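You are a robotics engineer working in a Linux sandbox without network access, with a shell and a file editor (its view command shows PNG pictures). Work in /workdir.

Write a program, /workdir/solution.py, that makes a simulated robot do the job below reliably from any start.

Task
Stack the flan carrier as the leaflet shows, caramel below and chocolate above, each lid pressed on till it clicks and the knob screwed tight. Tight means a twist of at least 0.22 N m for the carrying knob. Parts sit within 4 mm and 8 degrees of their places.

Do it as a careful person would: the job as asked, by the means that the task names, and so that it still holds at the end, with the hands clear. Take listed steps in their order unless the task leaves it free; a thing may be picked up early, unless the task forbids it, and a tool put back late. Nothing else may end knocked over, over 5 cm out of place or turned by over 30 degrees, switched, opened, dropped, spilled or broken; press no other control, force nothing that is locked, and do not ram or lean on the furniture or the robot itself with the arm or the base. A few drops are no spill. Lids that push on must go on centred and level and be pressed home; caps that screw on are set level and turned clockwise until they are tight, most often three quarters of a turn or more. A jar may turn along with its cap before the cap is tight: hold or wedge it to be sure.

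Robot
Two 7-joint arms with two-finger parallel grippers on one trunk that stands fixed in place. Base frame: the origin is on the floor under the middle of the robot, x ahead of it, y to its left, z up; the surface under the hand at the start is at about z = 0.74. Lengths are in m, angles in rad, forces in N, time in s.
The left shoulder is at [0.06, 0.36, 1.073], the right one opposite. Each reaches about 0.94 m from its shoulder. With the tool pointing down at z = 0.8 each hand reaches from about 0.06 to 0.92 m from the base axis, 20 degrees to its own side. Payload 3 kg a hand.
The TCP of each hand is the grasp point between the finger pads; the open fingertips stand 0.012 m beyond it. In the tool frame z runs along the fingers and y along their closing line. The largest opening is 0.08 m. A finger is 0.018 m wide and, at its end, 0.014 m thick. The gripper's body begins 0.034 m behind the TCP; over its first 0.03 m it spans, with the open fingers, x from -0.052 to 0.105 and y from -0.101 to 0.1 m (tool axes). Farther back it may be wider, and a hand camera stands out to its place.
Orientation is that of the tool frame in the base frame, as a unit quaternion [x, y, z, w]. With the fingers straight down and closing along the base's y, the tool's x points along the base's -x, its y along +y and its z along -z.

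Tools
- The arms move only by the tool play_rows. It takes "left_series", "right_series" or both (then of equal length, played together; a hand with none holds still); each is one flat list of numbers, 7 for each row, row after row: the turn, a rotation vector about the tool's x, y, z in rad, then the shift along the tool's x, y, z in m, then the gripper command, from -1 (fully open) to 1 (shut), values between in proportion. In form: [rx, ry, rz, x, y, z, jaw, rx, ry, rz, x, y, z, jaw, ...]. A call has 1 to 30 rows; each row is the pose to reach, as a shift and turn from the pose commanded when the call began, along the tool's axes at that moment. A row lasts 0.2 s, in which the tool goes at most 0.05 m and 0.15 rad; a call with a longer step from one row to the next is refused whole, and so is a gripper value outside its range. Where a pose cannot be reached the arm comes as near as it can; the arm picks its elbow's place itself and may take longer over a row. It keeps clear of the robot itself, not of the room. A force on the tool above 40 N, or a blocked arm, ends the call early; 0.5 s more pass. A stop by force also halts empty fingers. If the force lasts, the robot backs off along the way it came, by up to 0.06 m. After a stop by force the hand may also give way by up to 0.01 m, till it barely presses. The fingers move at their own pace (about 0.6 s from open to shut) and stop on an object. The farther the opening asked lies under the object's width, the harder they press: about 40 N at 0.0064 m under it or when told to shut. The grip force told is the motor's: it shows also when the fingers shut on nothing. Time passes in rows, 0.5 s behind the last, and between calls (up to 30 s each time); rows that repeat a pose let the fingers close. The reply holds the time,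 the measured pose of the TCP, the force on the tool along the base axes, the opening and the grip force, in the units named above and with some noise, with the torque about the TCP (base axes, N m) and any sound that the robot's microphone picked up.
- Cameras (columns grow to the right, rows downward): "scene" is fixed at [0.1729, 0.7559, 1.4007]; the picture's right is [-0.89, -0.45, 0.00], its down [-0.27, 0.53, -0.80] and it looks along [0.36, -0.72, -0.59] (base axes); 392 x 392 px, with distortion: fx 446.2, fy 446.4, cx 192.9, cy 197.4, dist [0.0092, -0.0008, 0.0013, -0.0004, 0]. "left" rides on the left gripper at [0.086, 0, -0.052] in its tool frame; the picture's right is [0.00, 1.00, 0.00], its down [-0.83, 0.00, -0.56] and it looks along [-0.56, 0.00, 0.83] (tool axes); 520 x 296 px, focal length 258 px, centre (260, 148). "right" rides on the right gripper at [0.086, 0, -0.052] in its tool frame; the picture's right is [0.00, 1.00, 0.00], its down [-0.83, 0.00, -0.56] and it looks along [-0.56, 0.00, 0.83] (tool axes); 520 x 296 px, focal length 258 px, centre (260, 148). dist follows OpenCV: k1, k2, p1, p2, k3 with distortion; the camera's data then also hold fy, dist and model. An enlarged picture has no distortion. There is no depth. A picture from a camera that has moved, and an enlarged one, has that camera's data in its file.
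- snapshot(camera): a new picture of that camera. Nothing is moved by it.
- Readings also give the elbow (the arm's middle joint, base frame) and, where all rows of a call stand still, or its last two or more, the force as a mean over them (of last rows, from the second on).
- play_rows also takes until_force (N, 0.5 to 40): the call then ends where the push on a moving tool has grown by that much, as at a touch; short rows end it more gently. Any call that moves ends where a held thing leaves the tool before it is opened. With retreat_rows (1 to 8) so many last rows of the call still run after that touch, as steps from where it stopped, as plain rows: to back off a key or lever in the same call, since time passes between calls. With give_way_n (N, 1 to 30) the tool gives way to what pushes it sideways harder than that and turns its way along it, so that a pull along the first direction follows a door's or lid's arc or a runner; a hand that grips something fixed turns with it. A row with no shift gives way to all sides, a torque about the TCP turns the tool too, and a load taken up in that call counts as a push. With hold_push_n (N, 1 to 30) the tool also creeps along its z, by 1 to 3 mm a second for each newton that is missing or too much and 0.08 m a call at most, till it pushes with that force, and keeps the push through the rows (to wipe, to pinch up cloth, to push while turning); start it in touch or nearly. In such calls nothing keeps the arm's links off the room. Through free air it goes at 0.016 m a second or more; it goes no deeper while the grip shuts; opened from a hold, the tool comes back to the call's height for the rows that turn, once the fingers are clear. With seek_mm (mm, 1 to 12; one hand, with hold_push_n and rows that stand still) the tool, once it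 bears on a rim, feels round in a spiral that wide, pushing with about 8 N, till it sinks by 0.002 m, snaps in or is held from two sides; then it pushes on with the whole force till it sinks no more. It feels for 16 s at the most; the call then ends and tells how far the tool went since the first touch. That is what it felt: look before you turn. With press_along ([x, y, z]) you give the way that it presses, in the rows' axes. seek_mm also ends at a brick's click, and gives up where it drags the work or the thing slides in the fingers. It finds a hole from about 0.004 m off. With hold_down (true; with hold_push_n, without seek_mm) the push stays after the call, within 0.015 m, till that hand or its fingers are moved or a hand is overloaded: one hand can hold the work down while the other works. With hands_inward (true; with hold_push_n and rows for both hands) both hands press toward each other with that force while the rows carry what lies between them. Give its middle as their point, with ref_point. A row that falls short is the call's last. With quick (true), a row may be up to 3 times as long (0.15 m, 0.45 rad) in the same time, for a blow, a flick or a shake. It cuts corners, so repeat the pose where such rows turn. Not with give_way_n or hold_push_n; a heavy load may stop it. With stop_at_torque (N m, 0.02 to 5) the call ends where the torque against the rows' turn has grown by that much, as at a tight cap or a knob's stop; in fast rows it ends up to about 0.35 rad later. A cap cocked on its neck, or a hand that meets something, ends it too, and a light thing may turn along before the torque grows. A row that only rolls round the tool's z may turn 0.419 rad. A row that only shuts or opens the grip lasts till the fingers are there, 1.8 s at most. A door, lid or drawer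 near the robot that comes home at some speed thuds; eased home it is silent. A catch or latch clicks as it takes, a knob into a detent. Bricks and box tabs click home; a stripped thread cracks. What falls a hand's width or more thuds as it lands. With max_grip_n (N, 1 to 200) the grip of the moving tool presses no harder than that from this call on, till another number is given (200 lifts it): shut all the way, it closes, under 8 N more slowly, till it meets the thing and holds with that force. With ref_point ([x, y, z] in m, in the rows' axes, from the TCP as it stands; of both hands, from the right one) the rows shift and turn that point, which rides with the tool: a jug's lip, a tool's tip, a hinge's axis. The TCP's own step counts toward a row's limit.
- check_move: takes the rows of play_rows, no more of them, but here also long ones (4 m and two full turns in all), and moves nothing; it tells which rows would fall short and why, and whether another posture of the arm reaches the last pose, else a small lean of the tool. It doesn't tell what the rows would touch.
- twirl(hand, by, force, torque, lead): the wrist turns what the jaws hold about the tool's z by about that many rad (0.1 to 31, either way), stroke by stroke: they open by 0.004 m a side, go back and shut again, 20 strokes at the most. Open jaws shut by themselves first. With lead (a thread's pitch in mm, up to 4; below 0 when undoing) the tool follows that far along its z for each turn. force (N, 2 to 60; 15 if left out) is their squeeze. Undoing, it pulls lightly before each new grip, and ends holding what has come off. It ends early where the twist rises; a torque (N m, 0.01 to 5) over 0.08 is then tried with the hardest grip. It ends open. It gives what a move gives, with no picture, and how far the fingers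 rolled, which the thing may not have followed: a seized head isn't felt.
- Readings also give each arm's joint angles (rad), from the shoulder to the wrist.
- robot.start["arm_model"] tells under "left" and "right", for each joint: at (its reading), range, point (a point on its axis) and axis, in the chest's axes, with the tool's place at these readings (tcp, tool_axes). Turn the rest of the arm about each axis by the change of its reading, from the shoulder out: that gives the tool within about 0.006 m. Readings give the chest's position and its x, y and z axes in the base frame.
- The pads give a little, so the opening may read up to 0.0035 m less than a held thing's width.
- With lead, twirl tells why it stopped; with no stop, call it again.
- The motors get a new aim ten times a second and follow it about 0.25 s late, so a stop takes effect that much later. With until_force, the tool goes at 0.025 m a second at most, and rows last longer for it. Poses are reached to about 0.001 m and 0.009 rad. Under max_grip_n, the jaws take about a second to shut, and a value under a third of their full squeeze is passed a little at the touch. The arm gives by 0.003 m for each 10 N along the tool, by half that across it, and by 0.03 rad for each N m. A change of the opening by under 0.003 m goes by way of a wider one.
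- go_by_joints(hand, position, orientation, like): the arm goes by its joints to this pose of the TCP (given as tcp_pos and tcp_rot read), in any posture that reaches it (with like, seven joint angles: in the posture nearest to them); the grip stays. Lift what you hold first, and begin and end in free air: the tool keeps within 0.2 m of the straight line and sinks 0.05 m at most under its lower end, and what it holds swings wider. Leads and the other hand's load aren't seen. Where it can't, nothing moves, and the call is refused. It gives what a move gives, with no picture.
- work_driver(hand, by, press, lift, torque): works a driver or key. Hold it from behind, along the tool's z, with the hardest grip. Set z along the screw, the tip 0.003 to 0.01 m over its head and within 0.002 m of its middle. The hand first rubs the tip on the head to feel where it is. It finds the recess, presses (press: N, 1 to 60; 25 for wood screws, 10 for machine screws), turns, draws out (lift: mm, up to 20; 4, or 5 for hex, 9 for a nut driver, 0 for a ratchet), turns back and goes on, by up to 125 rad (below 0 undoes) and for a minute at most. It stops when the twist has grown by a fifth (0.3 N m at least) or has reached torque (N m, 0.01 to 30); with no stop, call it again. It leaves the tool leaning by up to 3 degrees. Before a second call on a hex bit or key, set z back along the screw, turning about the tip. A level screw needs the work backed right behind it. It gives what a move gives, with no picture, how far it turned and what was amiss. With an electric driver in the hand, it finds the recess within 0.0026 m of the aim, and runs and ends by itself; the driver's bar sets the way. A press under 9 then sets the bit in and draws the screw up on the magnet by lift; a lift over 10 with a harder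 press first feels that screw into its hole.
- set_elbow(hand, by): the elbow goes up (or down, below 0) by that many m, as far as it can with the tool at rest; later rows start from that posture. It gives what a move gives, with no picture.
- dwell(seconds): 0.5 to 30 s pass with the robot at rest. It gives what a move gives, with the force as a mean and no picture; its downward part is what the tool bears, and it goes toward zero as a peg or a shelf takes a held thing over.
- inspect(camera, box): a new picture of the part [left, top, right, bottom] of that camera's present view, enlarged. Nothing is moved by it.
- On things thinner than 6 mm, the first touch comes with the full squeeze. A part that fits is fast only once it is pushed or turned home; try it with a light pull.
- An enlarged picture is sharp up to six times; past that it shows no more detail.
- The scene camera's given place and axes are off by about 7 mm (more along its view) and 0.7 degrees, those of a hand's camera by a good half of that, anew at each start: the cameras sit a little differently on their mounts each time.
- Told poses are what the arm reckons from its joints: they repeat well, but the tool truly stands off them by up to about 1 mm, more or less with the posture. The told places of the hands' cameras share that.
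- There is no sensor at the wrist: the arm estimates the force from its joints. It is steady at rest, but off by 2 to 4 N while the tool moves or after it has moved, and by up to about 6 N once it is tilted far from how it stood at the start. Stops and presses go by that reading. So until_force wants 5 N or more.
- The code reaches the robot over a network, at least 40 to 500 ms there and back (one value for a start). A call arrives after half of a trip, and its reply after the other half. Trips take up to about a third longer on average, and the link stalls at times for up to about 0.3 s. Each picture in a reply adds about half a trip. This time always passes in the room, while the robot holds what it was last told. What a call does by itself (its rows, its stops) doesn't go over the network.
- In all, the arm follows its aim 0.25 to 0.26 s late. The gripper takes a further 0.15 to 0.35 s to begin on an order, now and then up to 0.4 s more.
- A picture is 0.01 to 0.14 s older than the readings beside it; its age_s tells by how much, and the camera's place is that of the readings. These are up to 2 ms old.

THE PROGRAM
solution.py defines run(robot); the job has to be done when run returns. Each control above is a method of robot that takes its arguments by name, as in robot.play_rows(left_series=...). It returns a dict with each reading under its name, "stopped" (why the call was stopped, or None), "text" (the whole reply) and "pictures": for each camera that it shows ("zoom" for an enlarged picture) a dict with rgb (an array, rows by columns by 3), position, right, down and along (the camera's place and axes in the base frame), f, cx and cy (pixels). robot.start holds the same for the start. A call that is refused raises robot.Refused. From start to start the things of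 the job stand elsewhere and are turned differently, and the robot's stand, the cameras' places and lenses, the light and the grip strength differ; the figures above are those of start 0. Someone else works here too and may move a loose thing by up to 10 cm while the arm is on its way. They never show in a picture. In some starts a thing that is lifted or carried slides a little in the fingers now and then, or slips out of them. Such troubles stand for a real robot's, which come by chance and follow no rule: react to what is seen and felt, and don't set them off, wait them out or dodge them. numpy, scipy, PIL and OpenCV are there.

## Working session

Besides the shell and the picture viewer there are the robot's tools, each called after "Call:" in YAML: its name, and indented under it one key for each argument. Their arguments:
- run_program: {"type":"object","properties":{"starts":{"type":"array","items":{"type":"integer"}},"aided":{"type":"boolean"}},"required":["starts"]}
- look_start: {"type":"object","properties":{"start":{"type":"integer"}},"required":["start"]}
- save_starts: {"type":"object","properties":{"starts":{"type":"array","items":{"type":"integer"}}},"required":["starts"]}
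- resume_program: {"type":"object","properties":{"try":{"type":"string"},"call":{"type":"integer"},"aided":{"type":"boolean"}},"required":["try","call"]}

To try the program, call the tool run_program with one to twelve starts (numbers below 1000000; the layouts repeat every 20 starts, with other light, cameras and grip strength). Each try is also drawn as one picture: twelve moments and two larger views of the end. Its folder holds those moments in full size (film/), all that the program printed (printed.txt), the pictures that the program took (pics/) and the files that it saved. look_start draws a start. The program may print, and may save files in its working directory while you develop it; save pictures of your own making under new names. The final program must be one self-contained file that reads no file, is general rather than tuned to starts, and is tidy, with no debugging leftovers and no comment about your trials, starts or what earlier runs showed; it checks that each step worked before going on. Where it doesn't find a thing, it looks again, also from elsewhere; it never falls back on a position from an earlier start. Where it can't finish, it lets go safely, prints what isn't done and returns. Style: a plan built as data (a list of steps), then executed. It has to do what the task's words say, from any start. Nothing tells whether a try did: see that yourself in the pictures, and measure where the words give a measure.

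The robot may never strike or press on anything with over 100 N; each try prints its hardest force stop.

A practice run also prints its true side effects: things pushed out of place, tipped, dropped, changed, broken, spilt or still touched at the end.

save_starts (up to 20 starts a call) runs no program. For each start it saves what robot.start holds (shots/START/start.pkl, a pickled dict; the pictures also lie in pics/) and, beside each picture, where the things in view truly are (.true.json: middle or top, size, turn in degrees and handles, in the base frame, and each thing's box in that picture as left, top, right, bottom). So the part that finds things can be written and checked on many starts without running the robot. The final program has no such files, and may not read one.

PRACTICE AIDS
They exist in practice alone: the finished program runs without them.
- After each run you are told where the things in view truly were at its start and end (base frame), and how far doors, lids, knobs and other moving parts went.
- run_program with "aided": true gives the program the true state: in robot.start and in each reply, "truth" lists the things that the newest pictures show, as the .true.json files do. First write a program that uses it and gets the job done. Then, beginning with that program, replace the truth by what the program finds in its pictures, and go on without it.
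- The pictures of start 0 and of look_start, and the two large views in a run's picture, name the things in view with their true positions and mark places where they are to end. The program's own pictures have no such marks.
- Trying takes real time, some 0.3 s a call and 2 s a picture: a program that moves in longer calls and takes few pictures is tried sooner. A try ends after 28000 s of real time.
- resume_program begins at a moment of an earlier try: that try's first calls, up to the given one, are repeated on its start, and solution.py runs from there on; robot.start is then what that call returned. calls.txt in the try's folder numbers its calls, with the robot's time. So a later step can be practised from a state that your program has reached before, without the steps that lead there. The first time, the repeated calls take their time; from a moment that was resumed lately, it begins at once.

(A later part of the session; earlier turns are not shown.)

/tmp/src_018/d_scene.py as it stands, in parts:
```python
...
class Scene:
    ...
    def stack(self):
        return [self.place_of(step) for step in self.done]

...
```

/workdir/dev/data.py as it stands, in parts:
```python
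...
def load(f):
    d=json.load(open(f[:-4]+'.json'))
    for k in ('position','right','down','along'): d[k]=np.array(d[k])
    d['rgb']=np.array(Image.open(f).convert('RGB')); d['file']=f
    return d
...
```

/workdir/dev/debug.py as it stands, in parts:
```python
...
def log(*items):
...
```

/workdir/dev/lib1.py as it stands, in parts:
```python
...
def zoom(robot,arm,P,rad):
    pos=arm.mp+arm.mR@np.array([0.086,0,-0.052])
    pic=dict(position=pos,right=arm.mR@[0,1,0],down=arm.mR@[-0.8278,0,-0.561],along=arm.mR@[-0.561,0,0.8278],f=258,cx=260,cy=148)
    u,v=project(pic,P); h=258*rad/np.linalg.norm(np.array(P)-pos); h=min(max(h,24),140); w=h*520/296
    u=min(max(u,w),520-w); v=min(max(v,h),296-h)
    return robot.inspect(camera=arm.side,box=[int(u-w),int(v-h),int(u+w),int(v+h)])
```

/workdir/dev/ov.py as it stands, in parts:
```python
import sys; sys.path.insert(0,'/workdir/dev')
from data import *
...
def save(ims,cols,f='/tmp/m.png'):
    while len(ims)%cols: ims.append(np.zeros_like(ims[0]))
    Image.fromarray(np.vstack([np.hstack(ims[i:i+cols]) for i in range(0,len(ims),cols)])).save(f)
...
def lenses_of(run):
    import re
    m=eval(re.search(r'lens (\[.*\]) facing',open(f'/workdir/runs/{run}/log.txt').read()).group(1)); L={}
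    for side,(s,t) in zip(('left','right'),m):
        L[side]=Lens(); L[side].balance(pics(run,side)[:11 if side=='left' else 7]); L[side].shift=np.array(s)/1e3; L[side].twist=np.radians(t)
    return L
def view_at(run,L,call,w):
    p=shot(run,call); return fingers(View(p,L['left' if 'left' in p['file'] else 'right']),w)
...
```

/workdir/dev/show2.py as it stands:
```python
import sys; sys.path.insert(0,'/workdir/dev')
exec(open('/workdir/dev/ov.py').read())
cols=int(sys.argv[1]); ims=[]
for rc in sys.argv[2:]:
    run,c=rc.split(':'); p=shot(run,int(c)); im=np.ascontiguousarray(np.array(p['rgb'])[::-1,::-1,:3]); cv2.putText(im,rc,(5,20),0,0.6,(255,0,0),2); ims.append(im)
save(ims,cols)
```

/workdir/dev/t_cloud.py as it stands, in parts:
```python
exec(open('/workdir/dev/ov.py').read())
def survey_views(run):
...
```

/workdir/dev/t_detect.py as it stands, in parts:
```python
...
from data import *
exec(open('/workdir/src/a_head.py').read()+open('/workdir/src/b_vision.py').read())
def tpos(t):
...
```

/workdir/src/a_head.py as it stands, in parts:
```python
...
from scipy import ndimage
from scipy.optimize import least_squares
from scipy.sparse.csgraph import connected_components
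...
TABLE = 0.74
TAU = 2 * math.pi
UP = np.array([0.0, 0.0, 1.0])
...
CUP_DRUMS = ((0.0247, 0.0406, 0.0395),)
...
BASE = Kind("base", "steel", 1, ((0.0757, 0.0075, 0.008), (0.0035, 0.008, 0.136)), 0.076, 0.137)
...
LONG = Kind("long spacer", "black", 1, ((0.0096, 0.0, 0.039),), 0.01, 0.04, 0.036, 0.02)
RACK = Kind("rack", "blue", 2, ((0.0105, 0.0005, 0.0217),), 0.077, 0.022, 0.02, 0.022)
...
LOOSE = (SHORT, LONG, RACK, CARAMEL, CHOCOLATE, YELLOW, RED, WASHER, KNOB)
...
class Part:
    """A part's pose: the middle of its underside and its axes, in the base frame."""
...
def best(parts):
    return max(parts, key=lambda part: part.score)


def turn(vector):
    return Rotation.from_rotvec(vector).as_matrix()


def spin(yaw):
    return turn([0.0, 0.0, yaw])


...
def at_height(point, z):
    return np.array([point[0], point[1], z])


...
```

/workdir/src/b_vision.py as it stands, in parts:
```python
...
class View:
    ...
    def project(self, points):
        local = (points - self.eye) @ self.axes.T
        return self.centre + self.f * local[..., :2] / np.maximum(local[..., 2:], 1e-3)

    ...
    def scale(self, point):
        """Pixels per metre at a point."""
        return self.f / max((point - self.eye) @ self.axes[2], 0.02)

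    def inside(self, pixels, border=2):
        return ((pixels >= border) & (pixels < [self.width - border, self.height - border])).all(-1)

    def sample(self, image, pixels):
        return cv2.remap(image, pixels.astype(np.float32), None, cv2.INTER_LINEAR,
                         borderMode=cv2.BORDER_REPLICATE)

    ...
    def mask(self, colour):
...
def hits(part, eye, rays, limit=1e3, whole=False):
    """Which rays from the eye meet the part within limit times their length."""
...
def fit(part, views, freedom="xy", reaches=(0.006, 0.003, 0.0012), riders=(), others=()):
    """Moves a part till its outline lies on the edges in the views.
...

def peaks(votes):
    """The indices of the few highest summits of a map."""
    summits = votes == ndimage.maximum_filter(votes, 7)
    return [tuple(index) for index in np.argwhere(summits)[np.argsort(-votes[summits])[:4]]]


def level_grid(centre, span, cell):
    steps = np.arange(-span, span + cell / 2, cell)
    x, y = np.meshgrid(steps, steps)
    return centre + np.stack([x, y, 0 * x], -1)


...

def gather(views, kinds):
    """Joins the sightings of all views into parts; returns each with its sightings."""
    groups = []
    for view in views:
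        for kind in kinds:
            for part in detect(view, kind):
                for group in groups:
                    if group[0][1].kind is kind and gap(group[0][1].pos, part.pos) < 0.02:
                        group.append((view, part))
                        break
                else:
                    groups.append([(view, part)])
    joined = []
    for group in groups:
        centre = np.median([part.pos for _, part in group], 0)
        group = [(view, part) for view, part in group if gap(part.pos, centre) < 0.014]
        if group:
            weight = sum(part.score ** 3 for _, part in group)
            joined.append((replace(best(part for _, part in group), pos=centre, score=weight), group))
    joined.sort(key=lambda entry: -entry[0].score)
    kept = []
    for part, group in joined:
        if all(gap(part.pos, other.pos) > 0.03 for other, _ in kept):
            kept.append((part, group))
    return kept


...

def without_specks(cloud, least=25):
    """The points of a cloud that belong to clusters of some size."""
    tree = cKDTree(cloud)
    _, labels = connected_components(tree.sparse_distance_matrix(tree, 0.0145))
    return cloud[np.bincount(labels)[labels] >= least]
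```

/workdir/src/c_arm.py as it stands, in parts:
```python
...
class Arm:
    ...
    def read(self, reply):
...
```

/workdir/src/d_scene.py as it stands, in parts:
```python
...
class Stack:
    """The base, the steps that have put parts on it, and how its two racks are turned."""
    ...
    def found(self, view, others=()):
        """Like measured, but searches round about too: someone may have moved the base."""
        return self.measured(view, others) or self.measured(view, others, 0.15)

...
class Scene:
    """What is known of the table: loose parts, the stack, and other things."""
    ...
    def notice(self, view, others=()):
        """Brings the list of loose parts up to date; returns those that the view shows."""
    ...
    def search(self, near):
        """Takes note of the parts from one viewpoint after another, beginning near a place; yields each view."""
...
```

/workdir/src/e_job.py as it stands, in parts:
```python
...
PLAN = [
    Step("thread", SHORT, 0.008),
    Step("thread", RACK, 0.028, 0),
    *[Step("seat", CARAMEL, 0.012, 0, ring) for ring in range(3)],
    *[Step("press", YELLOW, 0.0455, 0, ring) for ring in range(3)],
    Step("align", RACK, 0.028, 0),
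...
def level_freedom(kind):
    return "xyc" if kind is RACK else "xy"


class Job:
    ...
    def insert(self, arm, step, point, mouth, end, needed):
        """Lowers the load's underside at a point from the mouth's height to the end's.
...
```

```bash
cd /workdir; cat dev/turns.py; python dev/turns.py 024; python dev/turns.py 025; grep -c "could not be measured" runs/02[345]*/log.txt | grep -v ":0"
```

```text
import re,sys,glob
for f in sorted(glob.glob(f'/workdir/runs/{sys.argv[1]}_*/log.txt')):
    out=[];step=None;last=None;low=[]
    for l in open(f):
        m=re.search(r'== (\w+) (\w+)',l)
        if m:
            if step and last is not None: out.append(f'{step}{last:.0f}')
            step=m.group(1)[:2]+':' ; last=None
        m=re.search(r'\] tier \d rack\S+ s\S+ y(\S+)',l)
        if m: last=float(m.group(1))
        m=re.search(r'\] lower rack\S+ s\S+ y(\S+)',l)
        if m: low.append(m.group(1))
    print(f.split('/')[-2][4:],' '.join(out),'low',low)
start14 th:0 se:0 se:1 se:2 pr:1 pr:1 pr:1 al:1 th:1 th:1 se:1 se:42 se:35 pr:34 pr:33 pr:34 th:34 al:18 sc:18 low ['16.7', '15.2', '15.1', '17.1', '16.8', '15.3']
start23 th:0 se:-1 se:3 se:4 pr:6 pr:13 pr:11 al:2 th:1 th:2 se:2 se:-45 se:58 pr:58 pr:58 pr:58 th:58 al:-10 sc:-10 low ['-10.8', '-8.7', '-8.1', '-9.0']
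start25 th:-0 se:-0 se:57 se:38 pr:45 pr:44 pr:44 al:1 th:1 th:1 se:-2 se:-2 se:-2 pr:-3 pr:-2 pr:2 th:2 al:1 sc:1 low ['0.3', '1.2', '1.6']
start26 th:-1 se:1 se:49 se:15 pr:15 pr:16 pr:15 al:0 low []
start29 th:2 se:2 se:4 se:5 pr:12 pr:3 pr:-5 al:3 th:3 th:3 se:4 se:7 se:14 pr:17 pr:17 pr:10 th:10 al:10 sc:10 low ['7.2', '7.8', '7.8']
start30 th:-0 se:-0 se:-1 se:-0 pr:-9 pr:-12 pr:-12 al:-2 th:-2 th:-2 se:-1 se:-0 se:-1 pr:-2 pr:-2 pr:-1 th:3 al:-6 sc:-6 low ['-6.5', '-5.9', '-6.8']
start31 th:2 se:3 se:-56 se:-21 pr:-22 pr:-21 pr:-23 al:2 th:2 th:2 se:2 se:4 se:4 pr:5 pr:4 pr:10 th:11 al:4 sc:4 low ['2.0', '2.2', '1.9', '2.1']
start32 th:-0 se:0 se:1 se:1 pr:2 pr:5 pr:14 al:2 th:2 th:-9 se:-9 se:-9 se:-14 pr:-8 pr:-4 pr:-4 th:-5 al:11 sc:11 low ['11.1', '11.9', '12.1', '11.6']
start33 th:-0 se:-0 se:4 se:4 pr:4 pr:5 pr:3 al:2 th:1 th:1 se:2 se:6 se:5 pr:4 pr:0 pr:-1 th:-1 al:-1 sc:-2 low ['-0.7', '-1.6']
start35 th:-0 se:0 se:10 se:11 pr:11 pr:8 pr:0 al:0 th:0 th:-0 se:-1 se:-4 se:-4 pr:-3 pr:-14 pr:-12 th:-12 al:-12 sc:-12 low ['-10.5', '-11.0']
start36 th:1 se:-2 se:-3 se:-7 pr:1 pr:0 pr:-1 al:-1 th:-1 low []
start38  low []
start40 th:-28 th:0 se:-3 se:-3 se:-0 low []
start41 th:-0 se:-1 se:4 se:6 pr:5 pr:13 pr:14 th:14 th:13 se:22 se:53 se:-50 pr:-50 pr:-46 pr:-39 th:-39 low []
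start42  low []
start44 th:-1 se:-1 se:0 se:0 se:2 pr:1 th:2 th:2 se:3 se:-44 se:-30 se:-4 pr:-3 pr:-7 th:-8 low []
start46 th:-0 se:-54 se:-20 se:-19 pr:-22 pr:-22 pr:-13 th:-13 low []
start47  low []
start48 th:-2 se:-1 se:-40 se:-45 pr:-46 pr:-46 pr:-43 th:-43 th:-43 se:-43 se:-41 se:-43 pr:-43 pr:-44 pr:-43 low []
start54 th:-0 se:-0 se:-0 se:-3 se:-3 pr:-3 pr:-3 pr:-4 pr:-3 th:-3 th:-3 se:-2 se:-6 pr:6 pr:0 pr:20 low []
start56 th:-0 se:-1 se:-1 se:-2 pr:-1 pr:7 pr:14 th:13 th:13 se:12 se:16 se:14 pr:7 pr:7 pr:15 pr:15 th:15 low []
start57 th:0 se:-1 se:1 se:5 pr:6 pr:4 th:46 th:-16 se:35 se:13 se:40 pr:40 pr:39 pr:39 th:39 low []
start58 th:1 se:1 se:2 se:-2 pr:-2 pr:-10 pr:-2 th:-2 th:-2 se:-2 se:21 se:-5 se:5 low []
start59 th:-11 se:-10 se:57 se:14 se:16 pr:16 pr:16 pr:17 th:16 th:17 se:17 se:20 se:21 pr:21 pr:21 low []
runs/025_start44/log.txt:1
runs/025_start48/log.txt:3
runs/025_start54/log.txt:1
runs/025_start58/log.txt:3
runs/025_start59/log.txt:1
```

```bash
cd /workdir; ls start0/pics shots/0 shots/0/pics pics | head -40; ls runs/001* runs/002* | head -40; python - <<'E'
import json
for s in (0,1,2,3):
    import glob
    f=glob.glob(f'/workdir/shots/{s}/**/*scene.true.json',recursive=True)[0]
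    d=json.load(open(f))
    d=d if isinstance(d,list) else d.get('things',d)
    for t in d[:16]:
        if s==0 or 'base' in t['name'] or 'leaf' in t['name']: print(s,t)
E
```

```text
pics:

shots/0:
pics
start.pkl

shots/0/pics:
000_left.json
000_left.png
000_left.true.json
000_right.json
000_right.png
000_right.true.json
000_scene.json
000_scene.png
000_scene.true.json

start0/pics:
000_left.json
000_left.png
000_right.json
000_right.png
000_scene.json
000_scene.png
runs/002_start19:
calls.txt
film
film.png
pics
printed.txt
solution.py
0 {'name': 'flan carrier base', 'centre': [0.59, 0.08, 0.808], 'size': [0.152, 0.152, 0.137], 'yaw': -90.0, 'tilt': 0, 'foot_top_z': [0.74, 0.877], 'box': [126, 179, 192, 251]}
0 {'name': 'short spacer', 'centre': [0.532, -0.252, 0.75], 'size': [0.02, 0.02, 0.02], 'yaw': 169.0, 'tilt': 0, 'foot_top_z': [0.74, 0.76], 'box': [232, 160, 240, 169]}
0 {'name': 'cup rack', 'centre': [0.468, 0.312, 0.751], 'size': [0.141, 0.13, 0.022], 'yaw': -1.0, 'tilt': 0, 'foot_top_z': [0.74, 0.762], 'box': [106, 295, 180, 360]}
0 {'name': 'caramel flan cup', 'centre': [0.38, 0.074, 0.76], 'size': [0.054, 0.054, 0.04], 'yaw': -141.0, 'tilt': 0, 'foot_top_z': [0.74, 0.78], 'box': [233, 234, 259, 262]}
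0 {'name': 'caramel flan cup', 'centre': [0.596, -0.101, 0.76], 'size': [0.054, 0.054, 0.04], 'yaw': 7.0, 'tilt': 0, 'foot_top_z': [0.74, 0.78], 'box': [181, 170, 202, 193]}
0 {'name': 'caramel flan cup', 'centre': [0.605, 0.239, 0.76], 'size': [0.054, 0.054, 0.04], 'yaw': -79.0, 'tilt': 0, 'foot_top_z': [0.74, 0.78], 'box': [98, 248, 126, 279]}
0 {'name': 'long spacer', 'centre': [0.537, -0.115, 0.76], 'size': [0.02, 0.02, 0.04], 'yaw': 93.0, 'tilt': 0, 'foot_top_z': [0.74, 0.78], 'box': [210, 177, 218, 192]}
0 {'name': 'cup rack', 'centre': [0.687, 0.356, 0.751], 'size': [0.141, 0.13, 0.022], 'yaw': 2.0, 'tilt': 0, 'foot_top_z': [0.74, 0.762], 'box': [-3, 273, 70, 331]}
0 {'name': 'chocolate flan cup', 'centre': [0.455, 0.169, 0.76], 'size': [0.054, 0.054, 0.04], 'yaw': 131.0, 'tilt': 0, 'foot_top_z': [0.74, 0.78], 'box': [181, 250, 208, 280]}
0 {'name': 'chocolate flan cup', 'centre': [0.467, 0.058, 0.76], 'size': [0.054, 0.054, 0.04], 'yaw': -107.0, 'tilt': 0, 'foot_top_z': [0.74, 0.78], 'box': [199, 218, 224, 246]}
0 {'name': 'chocolate flan cup', 'centre': [0.708, 0.209, 0.76], 'size': [0.054, 0.054, 0.04], 'yaw': -54.0, 'tilt': 0, 'foot_top_z': [0.74, 0.78], 'box': [67, 226, 94, 254]}
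0 {'name': 'thick washer', 'centre': [0.39, -0.144, 0.744], 'size': [0.028, 0.028, 0.008], 'yaw': 24.0, 'tilt': 0, 'foot_top_z': [0.74, 0.748], 'box': [267, 196, 278, 204]}
0 {'name': 'flan lid', 'centre': [0.725, -0.2, 0.751], 'size': [0.06, 0.06, 0.023], 'yaw': -14.0, 'tilt': 0, 'foot_top_z': [0.74, 0.763], 'box': [156, 151, 176, 165]}
0 {'name': 'flan lid', 'centre': [0.427, -0.05, 0.751], 'size': [0.06, 0.06, 0.023], 'yaw': -79.0, 'tilt': 0, 'foot_top_z': [0.74, 0.763], 'box': [232, 207, 258, 225]}
0 {'name': 'flan lid', 'centre': [0.389, -0.227, 0.751], 'size': [0.06, 0.06, 0.023], 'yaw': 164.0, 'tilt': 0, 'foot_top_z': [0.74, 0.763], 'box': [271, 176, 294, 191]}
0 {'name': 'flan lid', 'centre': [0.495, -0.192, 0.751], 'size': [0.06, 0.06, 0.023], 'yaw': -89.0, 'tilt': 0, 'foot_top_z': [0.74, 0.763], 'box': [229, 173, 252, 188]}
1 {'name': 'flan carrier base', 'centre': [0.566, 0.119, 0.808], 'size': [0.152, 0.152, 0.137], 'yaw': -85.0, 'tilt': 0, 'foot_top_z': [0.74, 0.877], 'box': [174, 147, 241, 218]}
2 {'name': 'flan carrier base', 'centre': [0.64, 0.18, 0.808], 'size': [0.152, 0.152, 0.137], 'yaw': -90.0, 'tilt': 0, 'foot_top_z': [0.74, 0.877], 'box': [161, 168, 196, 205]}
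3 {'name': 'flan carrier base', 'centre': [0.595, 0.18, 0.808], 'size': [0.152, 0.152, 0.137], 'yaw': -89.0, 'tilt': 0, 'foot_top_z': [0.74, 0.877], 'box': [181, 147, 244, 210]}ls: cannot access 'runs/001*': No such file or directory
```

View /workdir/start0/pics/000_scene.png

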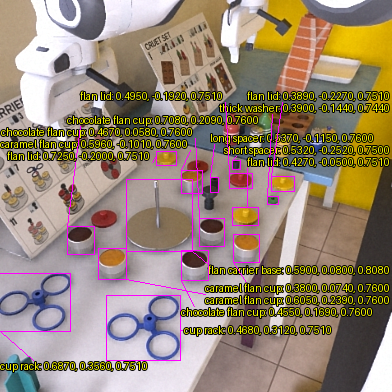

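```bash
cd /workdir; ls runs | head -30; ls runs/002_start19/pics runs/003*/pics | head -40
```

```text
002_start19
003_start19
004_start19
005_start19
006_start19
007_start19
008_start19
009_start19
010_start19
011_start19
012_start19
013_start19
014_start10
014_start14
014_start17
014_start4
014_start7
014_start8
015_start14
016_start0
017_start0
018_start1
018_start14
018_start17
018_start19
018_start2
018_start4
019_start19
020_start4
021_start17
runs/002_start19/pics:
000_left.json
000_left.png
000_right.json
000_right.png
000_scene.json
000_scene.png
001_zoom.json
001_zoom.png
002_zoom.json
002_zoom.png
003_left.json
003_left.png

runs/003_start19/pics:
000_left.json
000_left.png
000_right.json
000_right.png
000_scene.json
000_scene.png
003_left.json
003_left.png
004_zoom.json
004_zoom.png
005_zoom.json
005_zoom.png
006_zoom.json
006_zoom.png
007_zoom.json
007_zoom.png
008_zoom.json
008_zoom.png
009_zoom.json
009_zoom.png
010_zoom.json
010_zoom.png
011_zoom.json
011_zoom.png
012_zoom.json
```

```bash
cd /workdir; python - <<'E'
from PIL import Image
import glob
fs=sorted(glob.glob('runs/003_start19/pics/*zoom.png'))
print([(f[-12:],Image.open(f).size) for f in fs])
ims=[Image.open(f).convert('RGB').rotate(180) for f in fs]
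W=500
ims=[im.resize((W,int(im.size[1]*W/im.size[0]))) for im in ims]
H=max(im.size[1] for im in ims)
cols=3
m=Image.new('RGB',(W*cols,H*((len(ims)+cols-1)//cols)))
for i,im in enumerate(ims): m.paste(im,(W*(i%cols),H*(i//cols)))
m.save('/tmp/m.png')
E
```

```text
[('004_zoom.png', (520, 296)), ('005_zoom.png', (520, 296)), ('006_zoom.png', (520, 296)), ('007_zoom.png', (520, 296)), ('008_zoom.png', (520, 296)), ('009_zoom.png', (520, 296)), ('010_zoom.png', (520, 296)), ('011_zoom.png', (520, 296)), ('012_zoom.png', (520, 296))]
```

View /tmp/m.png

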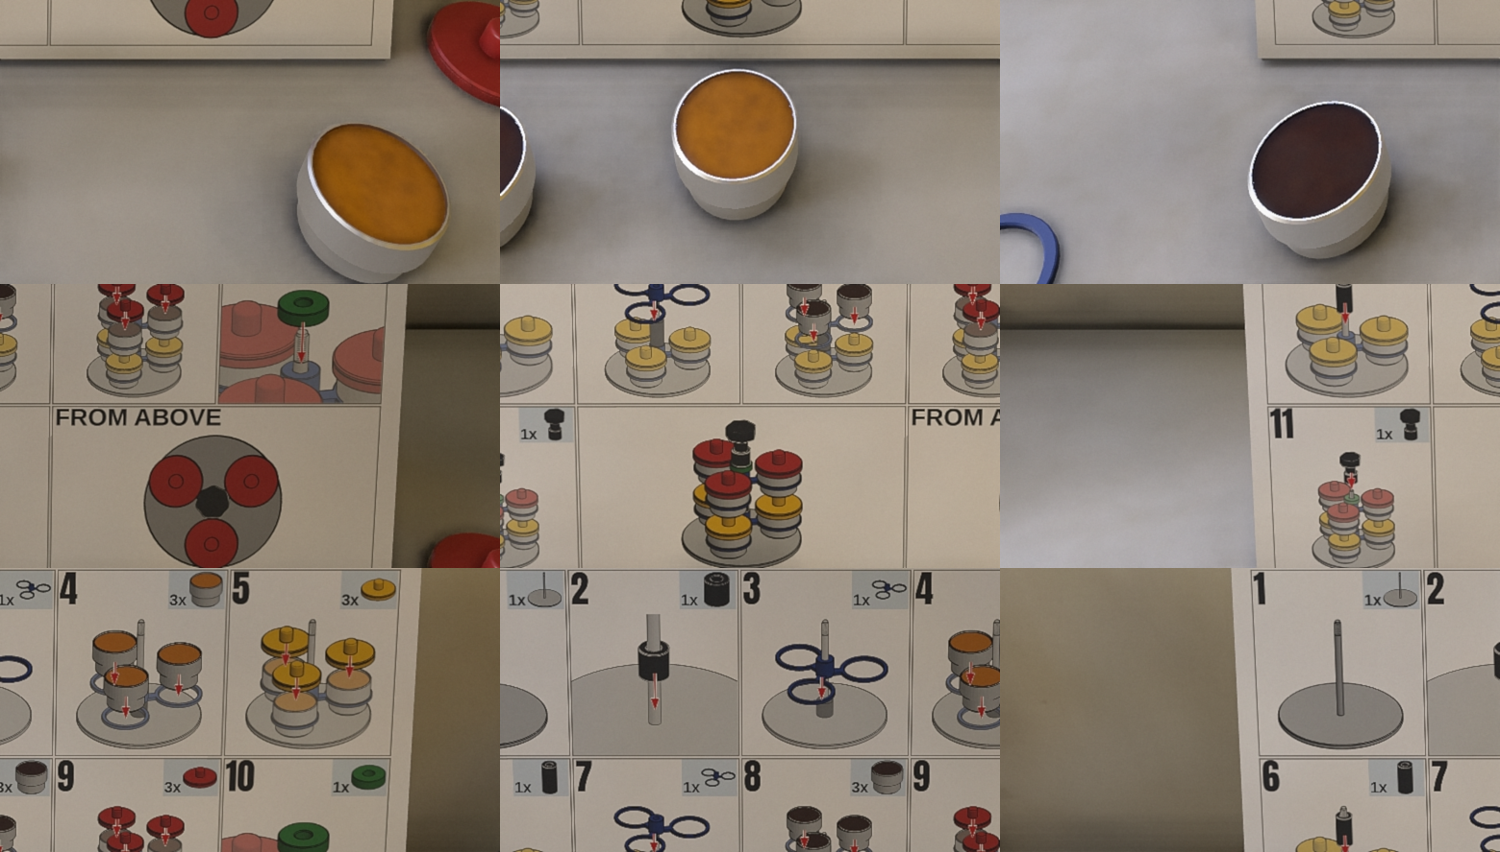

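```bash
cd /workdir; python - <<'E'
import re,glob
for f in sorted(glob.glob('runs/02[1-4]_*/log.txt')+glob.glob('runs/01[6-9]_*/log.txt')):
    L=open(f).read().splitlines(); out=[]; th=None
    for i,l in enumerate(L):
        t=re.match(r'\[(\d+) (\d+)',l)
        if not t: continue
        if '] held' in l: th=int(t.group(2))
        m=re.search(r'\] load (\D+)@.* d\(\S+,\S+,(\S+)\)',l)
        if m and abs(float(m.group(2)))>2: out.append(f'slide {m.group(1)} {m.group(2)} +{int(t.group(2))-th}s')
        if 'SLIP' in l: out.append(f'SLIP +{int(t.group(2))-th}s '+l[l.index('SLIP')+5:][:150])
        if 'TROUBLE' in l: out.append(l[l.index('TROUBLE'):][:60])
    print(f[5:-8],out)
import json
ys=[]
for s in range(20):
    d=json.load(open(f'/workdir/shots/{s}/pics/000_scene.true.json')); d=d if isinstance(d,list) else d.get('things',d)
    ys.append([t['yaw'] for t in d if 'base' in t['name']])
print(ys)
E
```

```text
016_start0 ['slide short spacer -3.3 +6s', 'slide caramel cup -3.7 +3s', 'slide caramel cup -2.5 +10s', 'slide caramel cup -2.9 +16s', 'slide caramel cup -2.5 +22s', 'slide caramel cup -2.8 +28s', 'slide caramel cup -2.5 +35s', 'slide caramel cup -2.5 +41s', 'slide caramel cup -2.7 +47s', 'slide caramel cup -3.0 +53s', 'slide caramel cup -2.6 +60s', 'slide caramel cup -2.9 +66s', 'slide caramel cup -3.2 +72s', 'slide caramel cup -3.4 +79s', 'slide caramel cup -3.7 +85s', 'slide caramel cup -3.8 +91s', 'slide caramel cup -3.4 +97s', 'slide caramel cup -3.6 +104s', 'slide caramel cup -3.4 +110s', 'slide caramel cup -3.8 +116s', 'slide caramel cup -3.7 +122s']
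017_start0 ['slide yellow lid -2.1 +5s', 'slide yellow lid -2.4 +13s']
018_start1 []
018_start14 ['slide yellow lid 2.9 +4s', 'slide red lid -2.3 +5s']
018_start17 ['slide yellow lid 2.4 +3s', 'slide chocolate cup 2.2 +4s']
018_start19 ['slide caramel cup 4.5 +12s', 'slide caramel cup 3.1 +14s']
018_start2 ['slide long spacer 2.4 +4s']
018_start4 ['slide caramel cup -2.6 +5s', 'slide yellow lid 2.1 +3s', 'slide long spacer -4.0 +5s', 'slide long spacer -4.7 +3s', 'slide washer 2.7 +5s']
023_start10 ['TROUBLE the yellow lid slid in the fingers', 'TROUBLE the long spacer slid in the fingers', 'TROUBLE the long spacer slid in the fingers', 'TROUBLE the long spacer slid in the fingers', 'TROUBLE the long spacer slid in the fingers', 'TROUBLE the long spacer slid in the fingers', 'TROUBLE the long spacer slid in the fingers']
023_start14 ['TROUBLE the short spacer slipped out of the fingers', 'TROUBLE the right hand did not get where it was sent', 'TROUBLE the right hand did not get where it was sent', 'TROUBLE the right hand did not get where it was sent', 'TROUBLE the right hand did not get where it was sent', 'TROUBLE row 1 steps farther than a row can; nothing moved']
023_start17 ['TROUBLE the rack would not stay in line', 'TROUBLE the rack would not stay in line', 'TROUBLE the rack would not stay in line']
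024_start14 []
024_start23 ['TROUBLE the short spacer slid in the fingers', 'SLIP +4s left chocolate cup@0.5307,0.3044,0.9337 s0.86 [0.5318, 0.3044, 0.97] stopped in row 10 (left hand): the held thing left the tool; the commanded pose i', 'TROUBLE the chocolate cup slipped out of the fingers']
024_start25 []
024_start26 ['TROUBLE no long spacer was found that a hand can get at', 'TROUBLE no long spacer was found that a hand can get at', 'TROUBLE no long spacer was found that a hand can get at', 'TROUBLE no long spacer was found that a hand can get at', 'TROUBLE no long spacer was found that a hand can get at', 'TROUBLE no long spacer was found that a hand can get at']
024_start29 ['TROUBLE the chocolate cup slid in the fingers']
024_start30 ['SLIP +3s left caramel cup@0.4654,0.2466,0.9327 s0.93 [0.4659, 0.2466, 0.9698] stopped in row 7 (left hand): the held thing left the tool; the commanded pose is', 'TROUBLE the caramel cup slipped out of the fingers', 'TROUBLE the caramel cup slid in the fingers', 'TROUBLE the yellow lid slid in the fingers', 'TROUBLE the long spacer slid in the fingers']
024_start31 ['TROUBLE the caramel cup slid in the fingers', 'TROUBLE the yellow lid slid in the fingers']
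024_start32 ['TROUBLE the red lid slid in the fingers']
024_start33 []
024_start35 []
024_start36 ['TROUBLE the caramel cup slid in the fingers', 'TROUBLE no rack was found that a hand can get at', 'TROUBLE no rack was found that a hand can get at', 'TROUBLE no rack was found that a hand can get at', 'TROUBLE no rack was found that a hand can get at', 'TROUBLE no rack was found that a hand can get at', 'TROUBLE no rack was found that a hand can get at']
024_start38 ['TROUBLE the rack could not be brought within reach', 'TROUBLE the rack could not be brought within reach', 'TROUBLE the rack could not be brought within reach', 'TROUBLE the rack could not be brought within reach', 'TROUBLE the rack could not be brought within reach', 'TROUBLE the rack could not be brought within reach']
[[-90.0], [-85.0], [-90.0], [-89.0], [-103.0], [-96.0], [-90.0], [-84.0], [-90.0], [-89.0], [-90.0], [-90.0], [-90.0], [-90.0], [-90.0], [-90.0], [-86.0], [-90.0], [-90.0], [-88.0]]
```

```bash
cd /workdir; cat > dev/cases.py <<'E'
import re,glob
def cases():
    out=[]
    for f in sorted(glob.glob('/workdir/runs/025_*/log.txt')):
        run=f.split('/')[-2]; views=[]; loose=None
        for l in open(f):
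            m=re.match(r'\[(\d+) .*\] VIEW (\w+) (\S+)',l)
            if m: views.append((int(m.group(1)),m.group(2),float(m.group(3))))
            m=re.match(r'\[(\d+) .*\] LANDED (\D+)@(\S+) .*base (\[.*?\]) \[(\d+)\] (\[.*?\]) (\[.*\])',l)
            if m:
                out.append(dict(run=run,call=int(m.group(1)),kind=m.group(2),drop=eval(m.group(3)),base=eval(m.group(4)),n=int(m.group(5)),yaws=eval(m.group(6)),truth=eval(m.group(7)),views=views)); views=[]
    return out
if __name__=='__main__':
    for i,c in enumerate(cases()): print(i,c['run'][4:],c['kind'],[v[0] for v in c['views']],c['n'],end=' | ')
E
python dev/cases.py; python dev/show2.py 3 025_start41:466 025_start42:78 025_start44:830 025_start46:346 025_start56:464 025_start57:617 025_start42:96 025_start46:172 025_start57:111 025_start40:127 025_start44:203 025_start59:399
```

```text
0 start40 rack [79, 81] 1 | 1 start40 caramel cup [125, 127] 2 | 2 start41 yellow lid [170, 172] 5 | 3 start41 chocolate cup [283, 285] 10 | 4 start41 chocolate cup [305, 307] 11 | 5 start41 red lid [384, 386, 388] 14 | 6 start41 washer [445, 447, 449] 16 | 7 start41 knob [462, 464, 466] 17 | 8 start42 short spacer [57, 59] 0 | 9 start42 knob [74, 76, 78] 0 | 10 start42 long spacer [92, 94, 96] 0 | 11 start42 washer [111, 113] 0 | 12 start42 red lid [128, 130, 132] 0 | 13 start42 chocolate cup [145, 147, 149] 0 | 14 start42 rack [161, 163, 165] 0 | 15 start44 caramel cup [164, 166, 168] 4 | 16 start44 yellow lid [201, 203] 5 | 17 start44 yellow lid [240, 242, 244] 6 | 18 start44 rack [543, 545, 547] 7 | 19 start44 chocolate cup [598, 600] 9 | 20 start44 red lid [688, 690] 12 | 21 start44 washer [770, 772, 774] 13 | 22 start44 knob [826, 828, 830] 14 | 23 start46 caramel cup [91, 93] 2 | 24 start46 caramel cup [113, 115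] 3 | 25 start46 caramel cup [129, 131, 133] 4 | 26 start46 caramel cup [148, 150, 152] 4 | 27 start46 yellow lid [170, 172] 5 | 28 start46 long spacer [288, 290, 292] 7 | 29 start46 rack [326, 328, 330] 8 | 30 start46 knob [344, 346] 8 | 31 start46 washer [367, 369, 371] 8 | 32 start46 red lid [383, 385, 387] 8 | 33 start46 chocolate cup [402, 404, 406] 8 | 34 start47 short spacer [60, 62, 64] 0 | 35 start47 knob [86, 88, 90] 0 | 36 start47 long spacer [103, 105, 107] 0 | 37 start47 washer [123, 125, 127] 0 | 38 start47 red lid [144, 146, 148] 0 | 39 start47 chocolate cup [162, 164, 166] 0 | 40 start47 rack [180, 184, 188] 0 | 41 start48 rack [78, 80, 82] 1 | 42 start48 caramel cup [97, 99, 101] 2 | 43 start48 caramel cup [125, 127] 3 | 44 start48 red lid [317, 319] 13 | 45 start54 short spacer [56, 58, 60] 0 | 46 start54 rack [111, 113, 115] 1 | 47 start54 caramel cup [129, 131, 133] 2 | 48 start54 chocolate cup [393, 395, 397] 12 | 49 start56 rack [74, 76, 78] 1 | 50 start56 yellow lid [220, 222, 224] 7 | 51 start56 chocolate cup [323, 325, 327] 12 | 52 start56 red lid [411, 413, 415] 15 | 53 start56 washer [436, 438, 440] 16 | 54 start56 knob [460, 462, 464] 17 | 55 start57 rack [74, 76, 78] 1 | 56 start57 caramel cup [107, 109, 111] 2 | 57 start57 yellow lid [193, 195, 197] 4 | 58 start57 chocolate cup [292, 294] 8 | 59 start57 red lid [386, 388, 390] 12 | 60 start57 washer [461, 463, 465] 14 | 61 start57 knob [611, 615, 617] 14 | 62 start58 short spacer [63, 65, 67] 0 | 63 start58 caramel cup [151, 155, 159] 4 | 64 start58 yellow lid [183, 185, 187] 5 | 65 start58 long spacer [235, 237] 8 | 66 start58 chocolate cup [318, 320, 322] 11 | 67 start59 rack [82, 84] 1 | 68 start59 caramel cup [97, 99] 2 | 69 start59 caramel cup [131, 133, 135] 3 | 70 start59 chocolate cup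 [358, 360, 362] 12 | 71 start59 red lid [395, 397, 399] 13 | 
```

View /tmp/m.png

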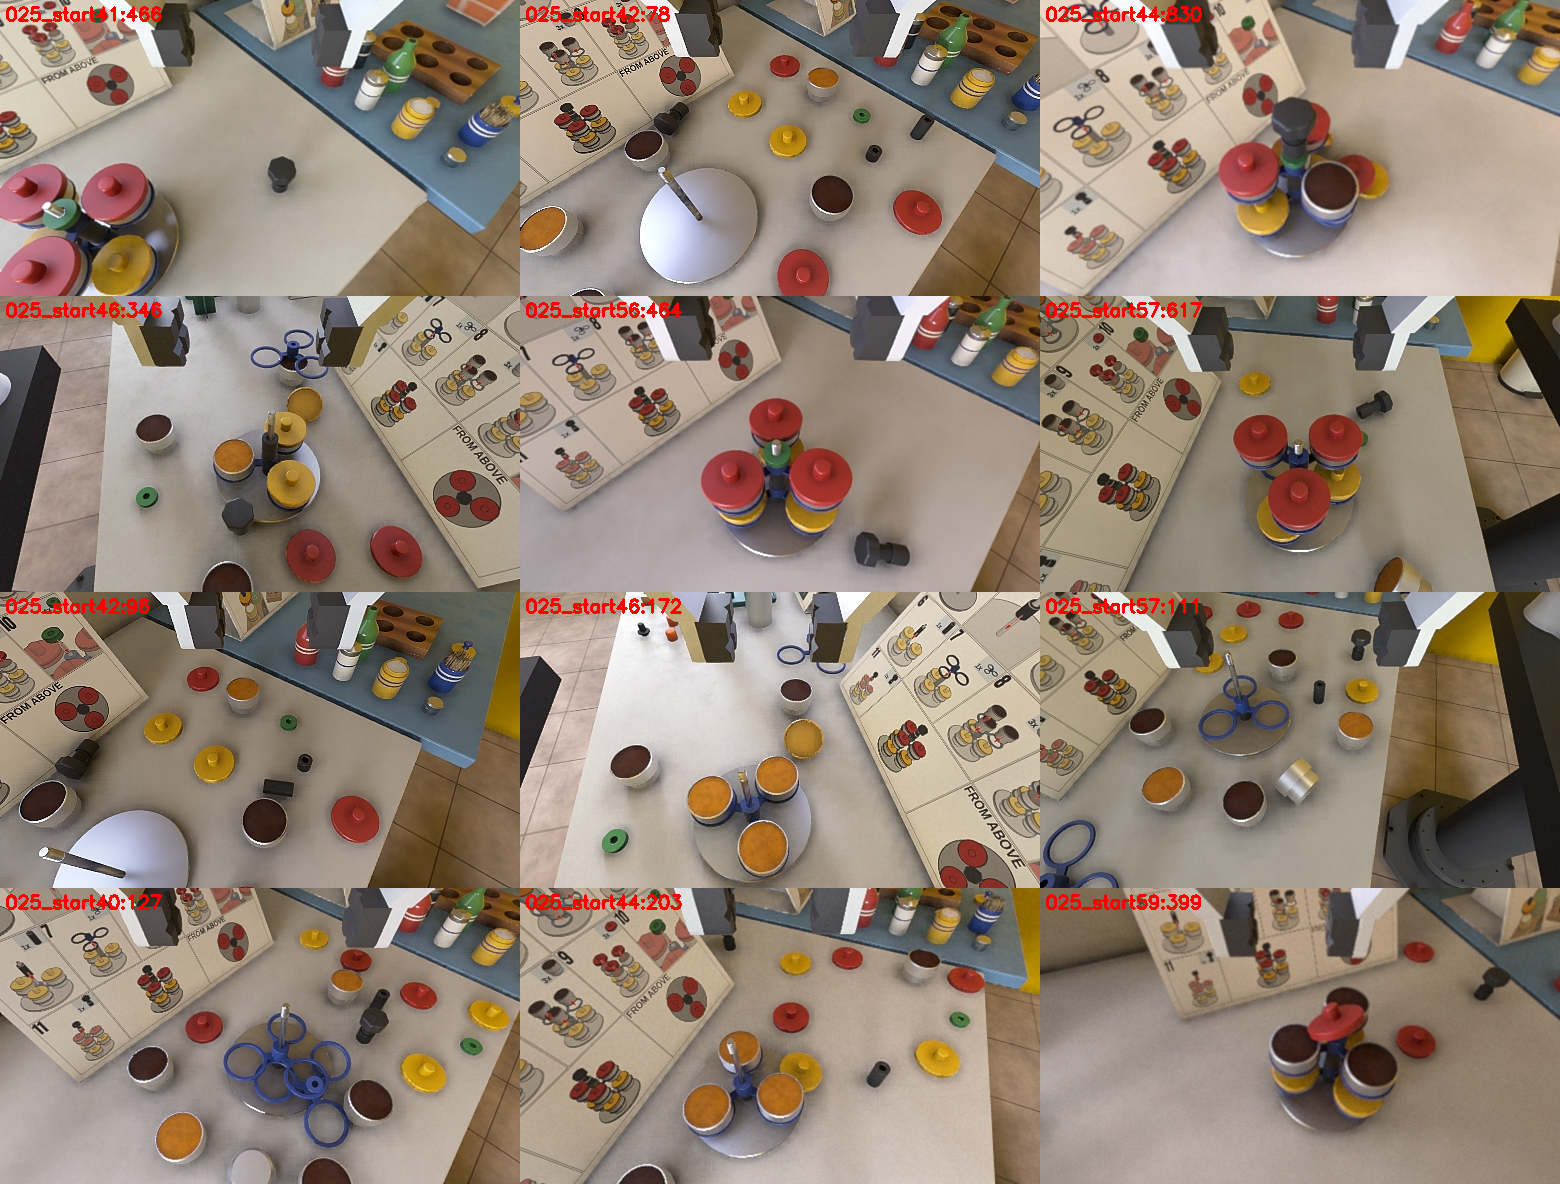

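```bash
cd /workdir; cp -r src /tmp/src_025
python - <<'E'
import re
s=open('src/b_vision.py').read()
s=s.replace('''def peaks(votes):
    """The indices of the few highest summits of a map."""
    summits = votes == ndimage.maximum_filter(votes, 7)
    return [tuple(index) for index in np.argwhere(summits)[np.argsort(-votes[summits])[:4]]]
''','''def peaks(votes, count=4):
    """The indices of the highest summits of a map."""
    summits = votes == ndimage.maximum_filter(votes, 7)
    return [tuple(index) for index in np.argwhere(summits)[np.argsort(-votes[summits])[:count]]]
''')
s=s.replace('''def gather(views, kinds):''','''def evidence(view, colour, known):
    """Per pixel, how much it speaks for (1) or against (-1) one more part of a colour."""
    pixels = np.stack(np.meshgrid(np.arange(0, view.width, 2), np.arange(0, view.height, 2)), -1)
    rays = view.rays(pixels.reshape(-1, 2))

    def covered(parts):
        met = sum((hits(part, view.eye, rays, whole=True) for part in parts), np.zeros(len(rays)))
        return cv2.resize(cv2.dilate(met.reshape(pixels.shape[:2]), np.ones((3, 3))), (view.width, view.height)) > 0

    known = [*known, *view.fingers]
    shown = view.mask(colour) > 0
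    worth = np.where(shown, 1, np.where(covered(known), -0.3, -1))
    return np.float32(worth * ~(shown & covered(part for part in known if part.kind.colour == colour)))


def pose_at(kind, point, views, worths):
    """The pose of any tilt, near a point, in which a part best covers the evidence for it."""
    size = math.hypot(kind.radius, kind.height / 2)
    square = level_grid(np.zeros(3), 1.5 * size, size / (30 if kind is RACK else 14))[..., :2]
    windows = []
    for view, worth in zip(views, worths):
        pixels = view.project(point) + square * view.scale(point)
        values = (view.sample(worth, pixels) * view.inside(pixels)).ravel()
        windows.append((view.eye, view.rays(pixels.reshape(-1, 2)), values.clip(0), (-values).clip(0)))

    def posed(values):
        rot = spin(values[3]) @ turn([0.0, values[4], 0.0]) @ spin(values[5])
        part = Part(kind, point + values[:3] * size, rot)
        part.pos = 2 * part.pos - part.middle
        common = total = 1e-6
        for eye, rays, pro, contra in windows:
            met = hits(part, eye, rays) & (kind.drums is not CUP_DRUMS or (eye - part.middle) @ rot[:, 2] > 0)
            common, total = common + pro[met].sum(), total + pro.sum() + contra[met].sum()
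        return replace(part, score=common / total)

    bounds = [(-0.4, 0.4)] * 3 + [(0, TAU), (0, math.pi), (0, TAU / 3)]
    return posed(differential_evolution(lambda values: -posed(values).score, bounds, maxiter=60,
                                        popsize=8, polish=False, seed=0).x)


def suspects(views, worths, around):
    """The points over the table round a place on which the evidence of most views meets."""
    level = level_grid(at_height(around, TABLE), 0.2, 0.004)
    grid = np.stack([level + z * UP for z in np.arange(0.002, 0.17, 0.004)])
    votes = 0
    for view, worth in zip(views, worths):
        pixels = view.project(grid.reshape(-1, len(level), 3))
        votes = votes + (view.sample(worth, pixels).clip(0) * view.inside(pixels)).reshape(grid.shape[:3])
    votes = ndimage.gaussian_filter(votes * (votes - 1).clip(0), 2)
    return [grid[index] for index in peaks(votes, 20) if votes[index] > 0.2]


def gather(views, kinds):''')
s=s.replace("* cell\n\n\n\ndef without","* cell\n\n\ndef without")
open('src/b_vision.py','w').write(s)
s=open('src/a_head.py').read()
s=s.replace("import least_squares","import differential_evolution, least_squares")
open('src/a_head.py','w').write(s)
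E
cat > dev/t_stray.py <<'E'
import sys,time; sys.path.insert(0,'/workdir/dev')
exec(open('/workdir/dev/ov.py').read())
from cases import cases
K={k.name:k for k in LOOSE}
C=cases(); LL={}
STEPS=[s for s in PLAN if s.action in('thread','seat','press')]
def setup(c):
    run=c['run']
    if run not in LL: LL[run]=lenses_of(run)
    views=[view_at(run,LL[run],call,w) for call,side,w in c['views']]
    sc=Scene.__new__(Scene); sc.loose=[]; sc.phantoms=[]; sc.cloud=np.load(f'/workdir/runs/{run}/cloud.npy'); sc.centre=np.array(c['base'])
    # steps booked so far
    steps=[];cur=None
    for l in open(f'/workdir/runs/{run}/log.txt'):
        if int(l[1:].split()[0])>c['views'][0][0]: break
        m=re.search(r'== (\w+) (\D+) (\w+)$',l.strip())
        if m:
            key=[s for s in STEPS if (s.action,s.kind.name,str(s.ring))==m.groups()]
            if key:
                st=key[0] if key[0].kind is not RACK else key[int(any(s.kind is LONG for s in steps))]
                if st not in steps: steps.append(st)
        if 'SKIPPED' in l and steps: steps.pop()
    sc.stack=Stack(Part(BASE,np.array(c['base'])),tuple(c['yaws']),tuple(steps[:c['n']]))
    for v in views:
        st=sc.stack.found(v)
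        if st: sc.stack=st; break
    return sc,views
import re
def sil(view,part,im):
    px=np.stack(np.meshgrid(np.arange(view.width),np.arange(view.height)),-1)
    m=hits(part,view.eye,view.rays(px.reshape(-1,2)),whole=True).reshape(px.shape[:2]).astype(np.uint8)
    im[(cv2.dilate(m,np.ones((3,3)))-m)>0]=(0,255,0)
if __name__=='__main__':
  ims=[]
  for i in map(int,sys.argv[1:]):
    c=C[i]; kind=K[c['kind']]; t0=time.time()
    sc,views=setup(c); point=np.array(c['drop'])
    for v in views: sc.notice(v)
    sure=[]
    for p in sc.loose:
        f=fit(p,views,level_freedom(p.kind),(0.006,0.003),others=[*sc.stack.parts,*sc.loose])
        if p.kind.colour==kind.colour: print('    loose',p.kind.name,p.pos[:2].round(3),f'{p.score:.2f} joint {f.score:.2f}')
        if f.score>0.7: sure.append(f)
    known=[*sc.stack.parts,*sure]
    worths=[evidence(v,kind.colour,known) for v in views]
    tree=cKDTree(sc.cloud)
    pts=[p for p in suspects(views,worths,point) if tree.query(p)[0]>0.015][:3]
    res=[pose_at(kind,p,views,worths) for p in pts]
    print(i,c['run'],kind.name,[t for t in c['truth'] if kind.name.split()[-1] in t[0]][:4],f'{time.time()-t0:.0f}s')
    for p,r in zip(pts,res): print('   ',p.round(3),'->',(r.pos+r.rot[:,2]*kind.height/2).round(3),f'tilt {math.degrees(r.tilt):.0f} score {r.score:.2f}')
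    for v,w in list(zip(views,worths))[:3]:
        im=(v.rgb*170).clip(0,255).astype(np.uint8)
        if res: sil(v,best(res),im)
        cx,cy=np.int32(v.project(best(res).middle if res else at_height(point,TABLE))).clip([70,70],[v.width-70,v.height-70])
        im=np.ascontiguousarray(cv2.resize(im[cy-70:cy+70,cx-70:cx+70][::-1,::-1],(170,170))); cv2.putText(im,str(i),(3,15),0,0.5,(255,0,0),2); ims.append(im)
    while len(ims)%3: ims.append(np.zeros_like(ims[0]))
  save(ims,9)
E
python dev/t_stray.py 0 2 9 10 12 14 16 17 22 27 29 30 35 36 40 44 54 56 60 61 71
```

```text
Still running in the background as job /tmp/bash_jobs.1000/e77e19f664dc (pid 5576).
```

View /tmp/m.png

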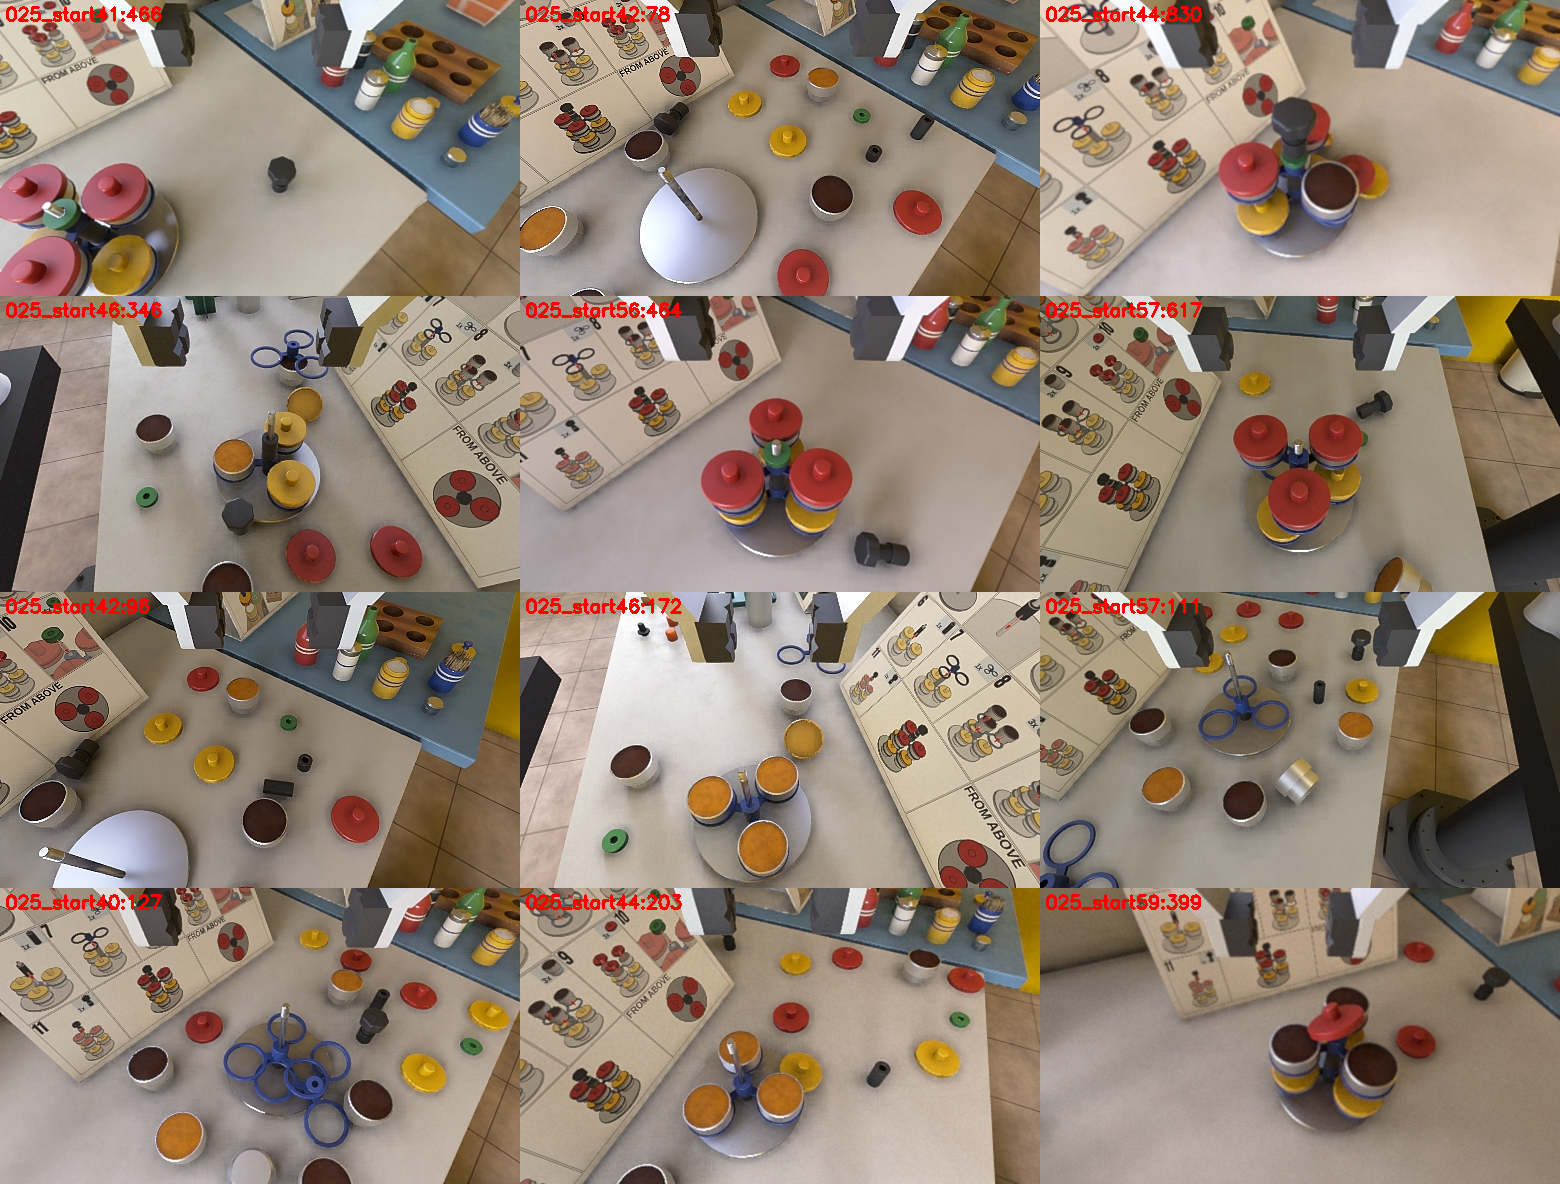

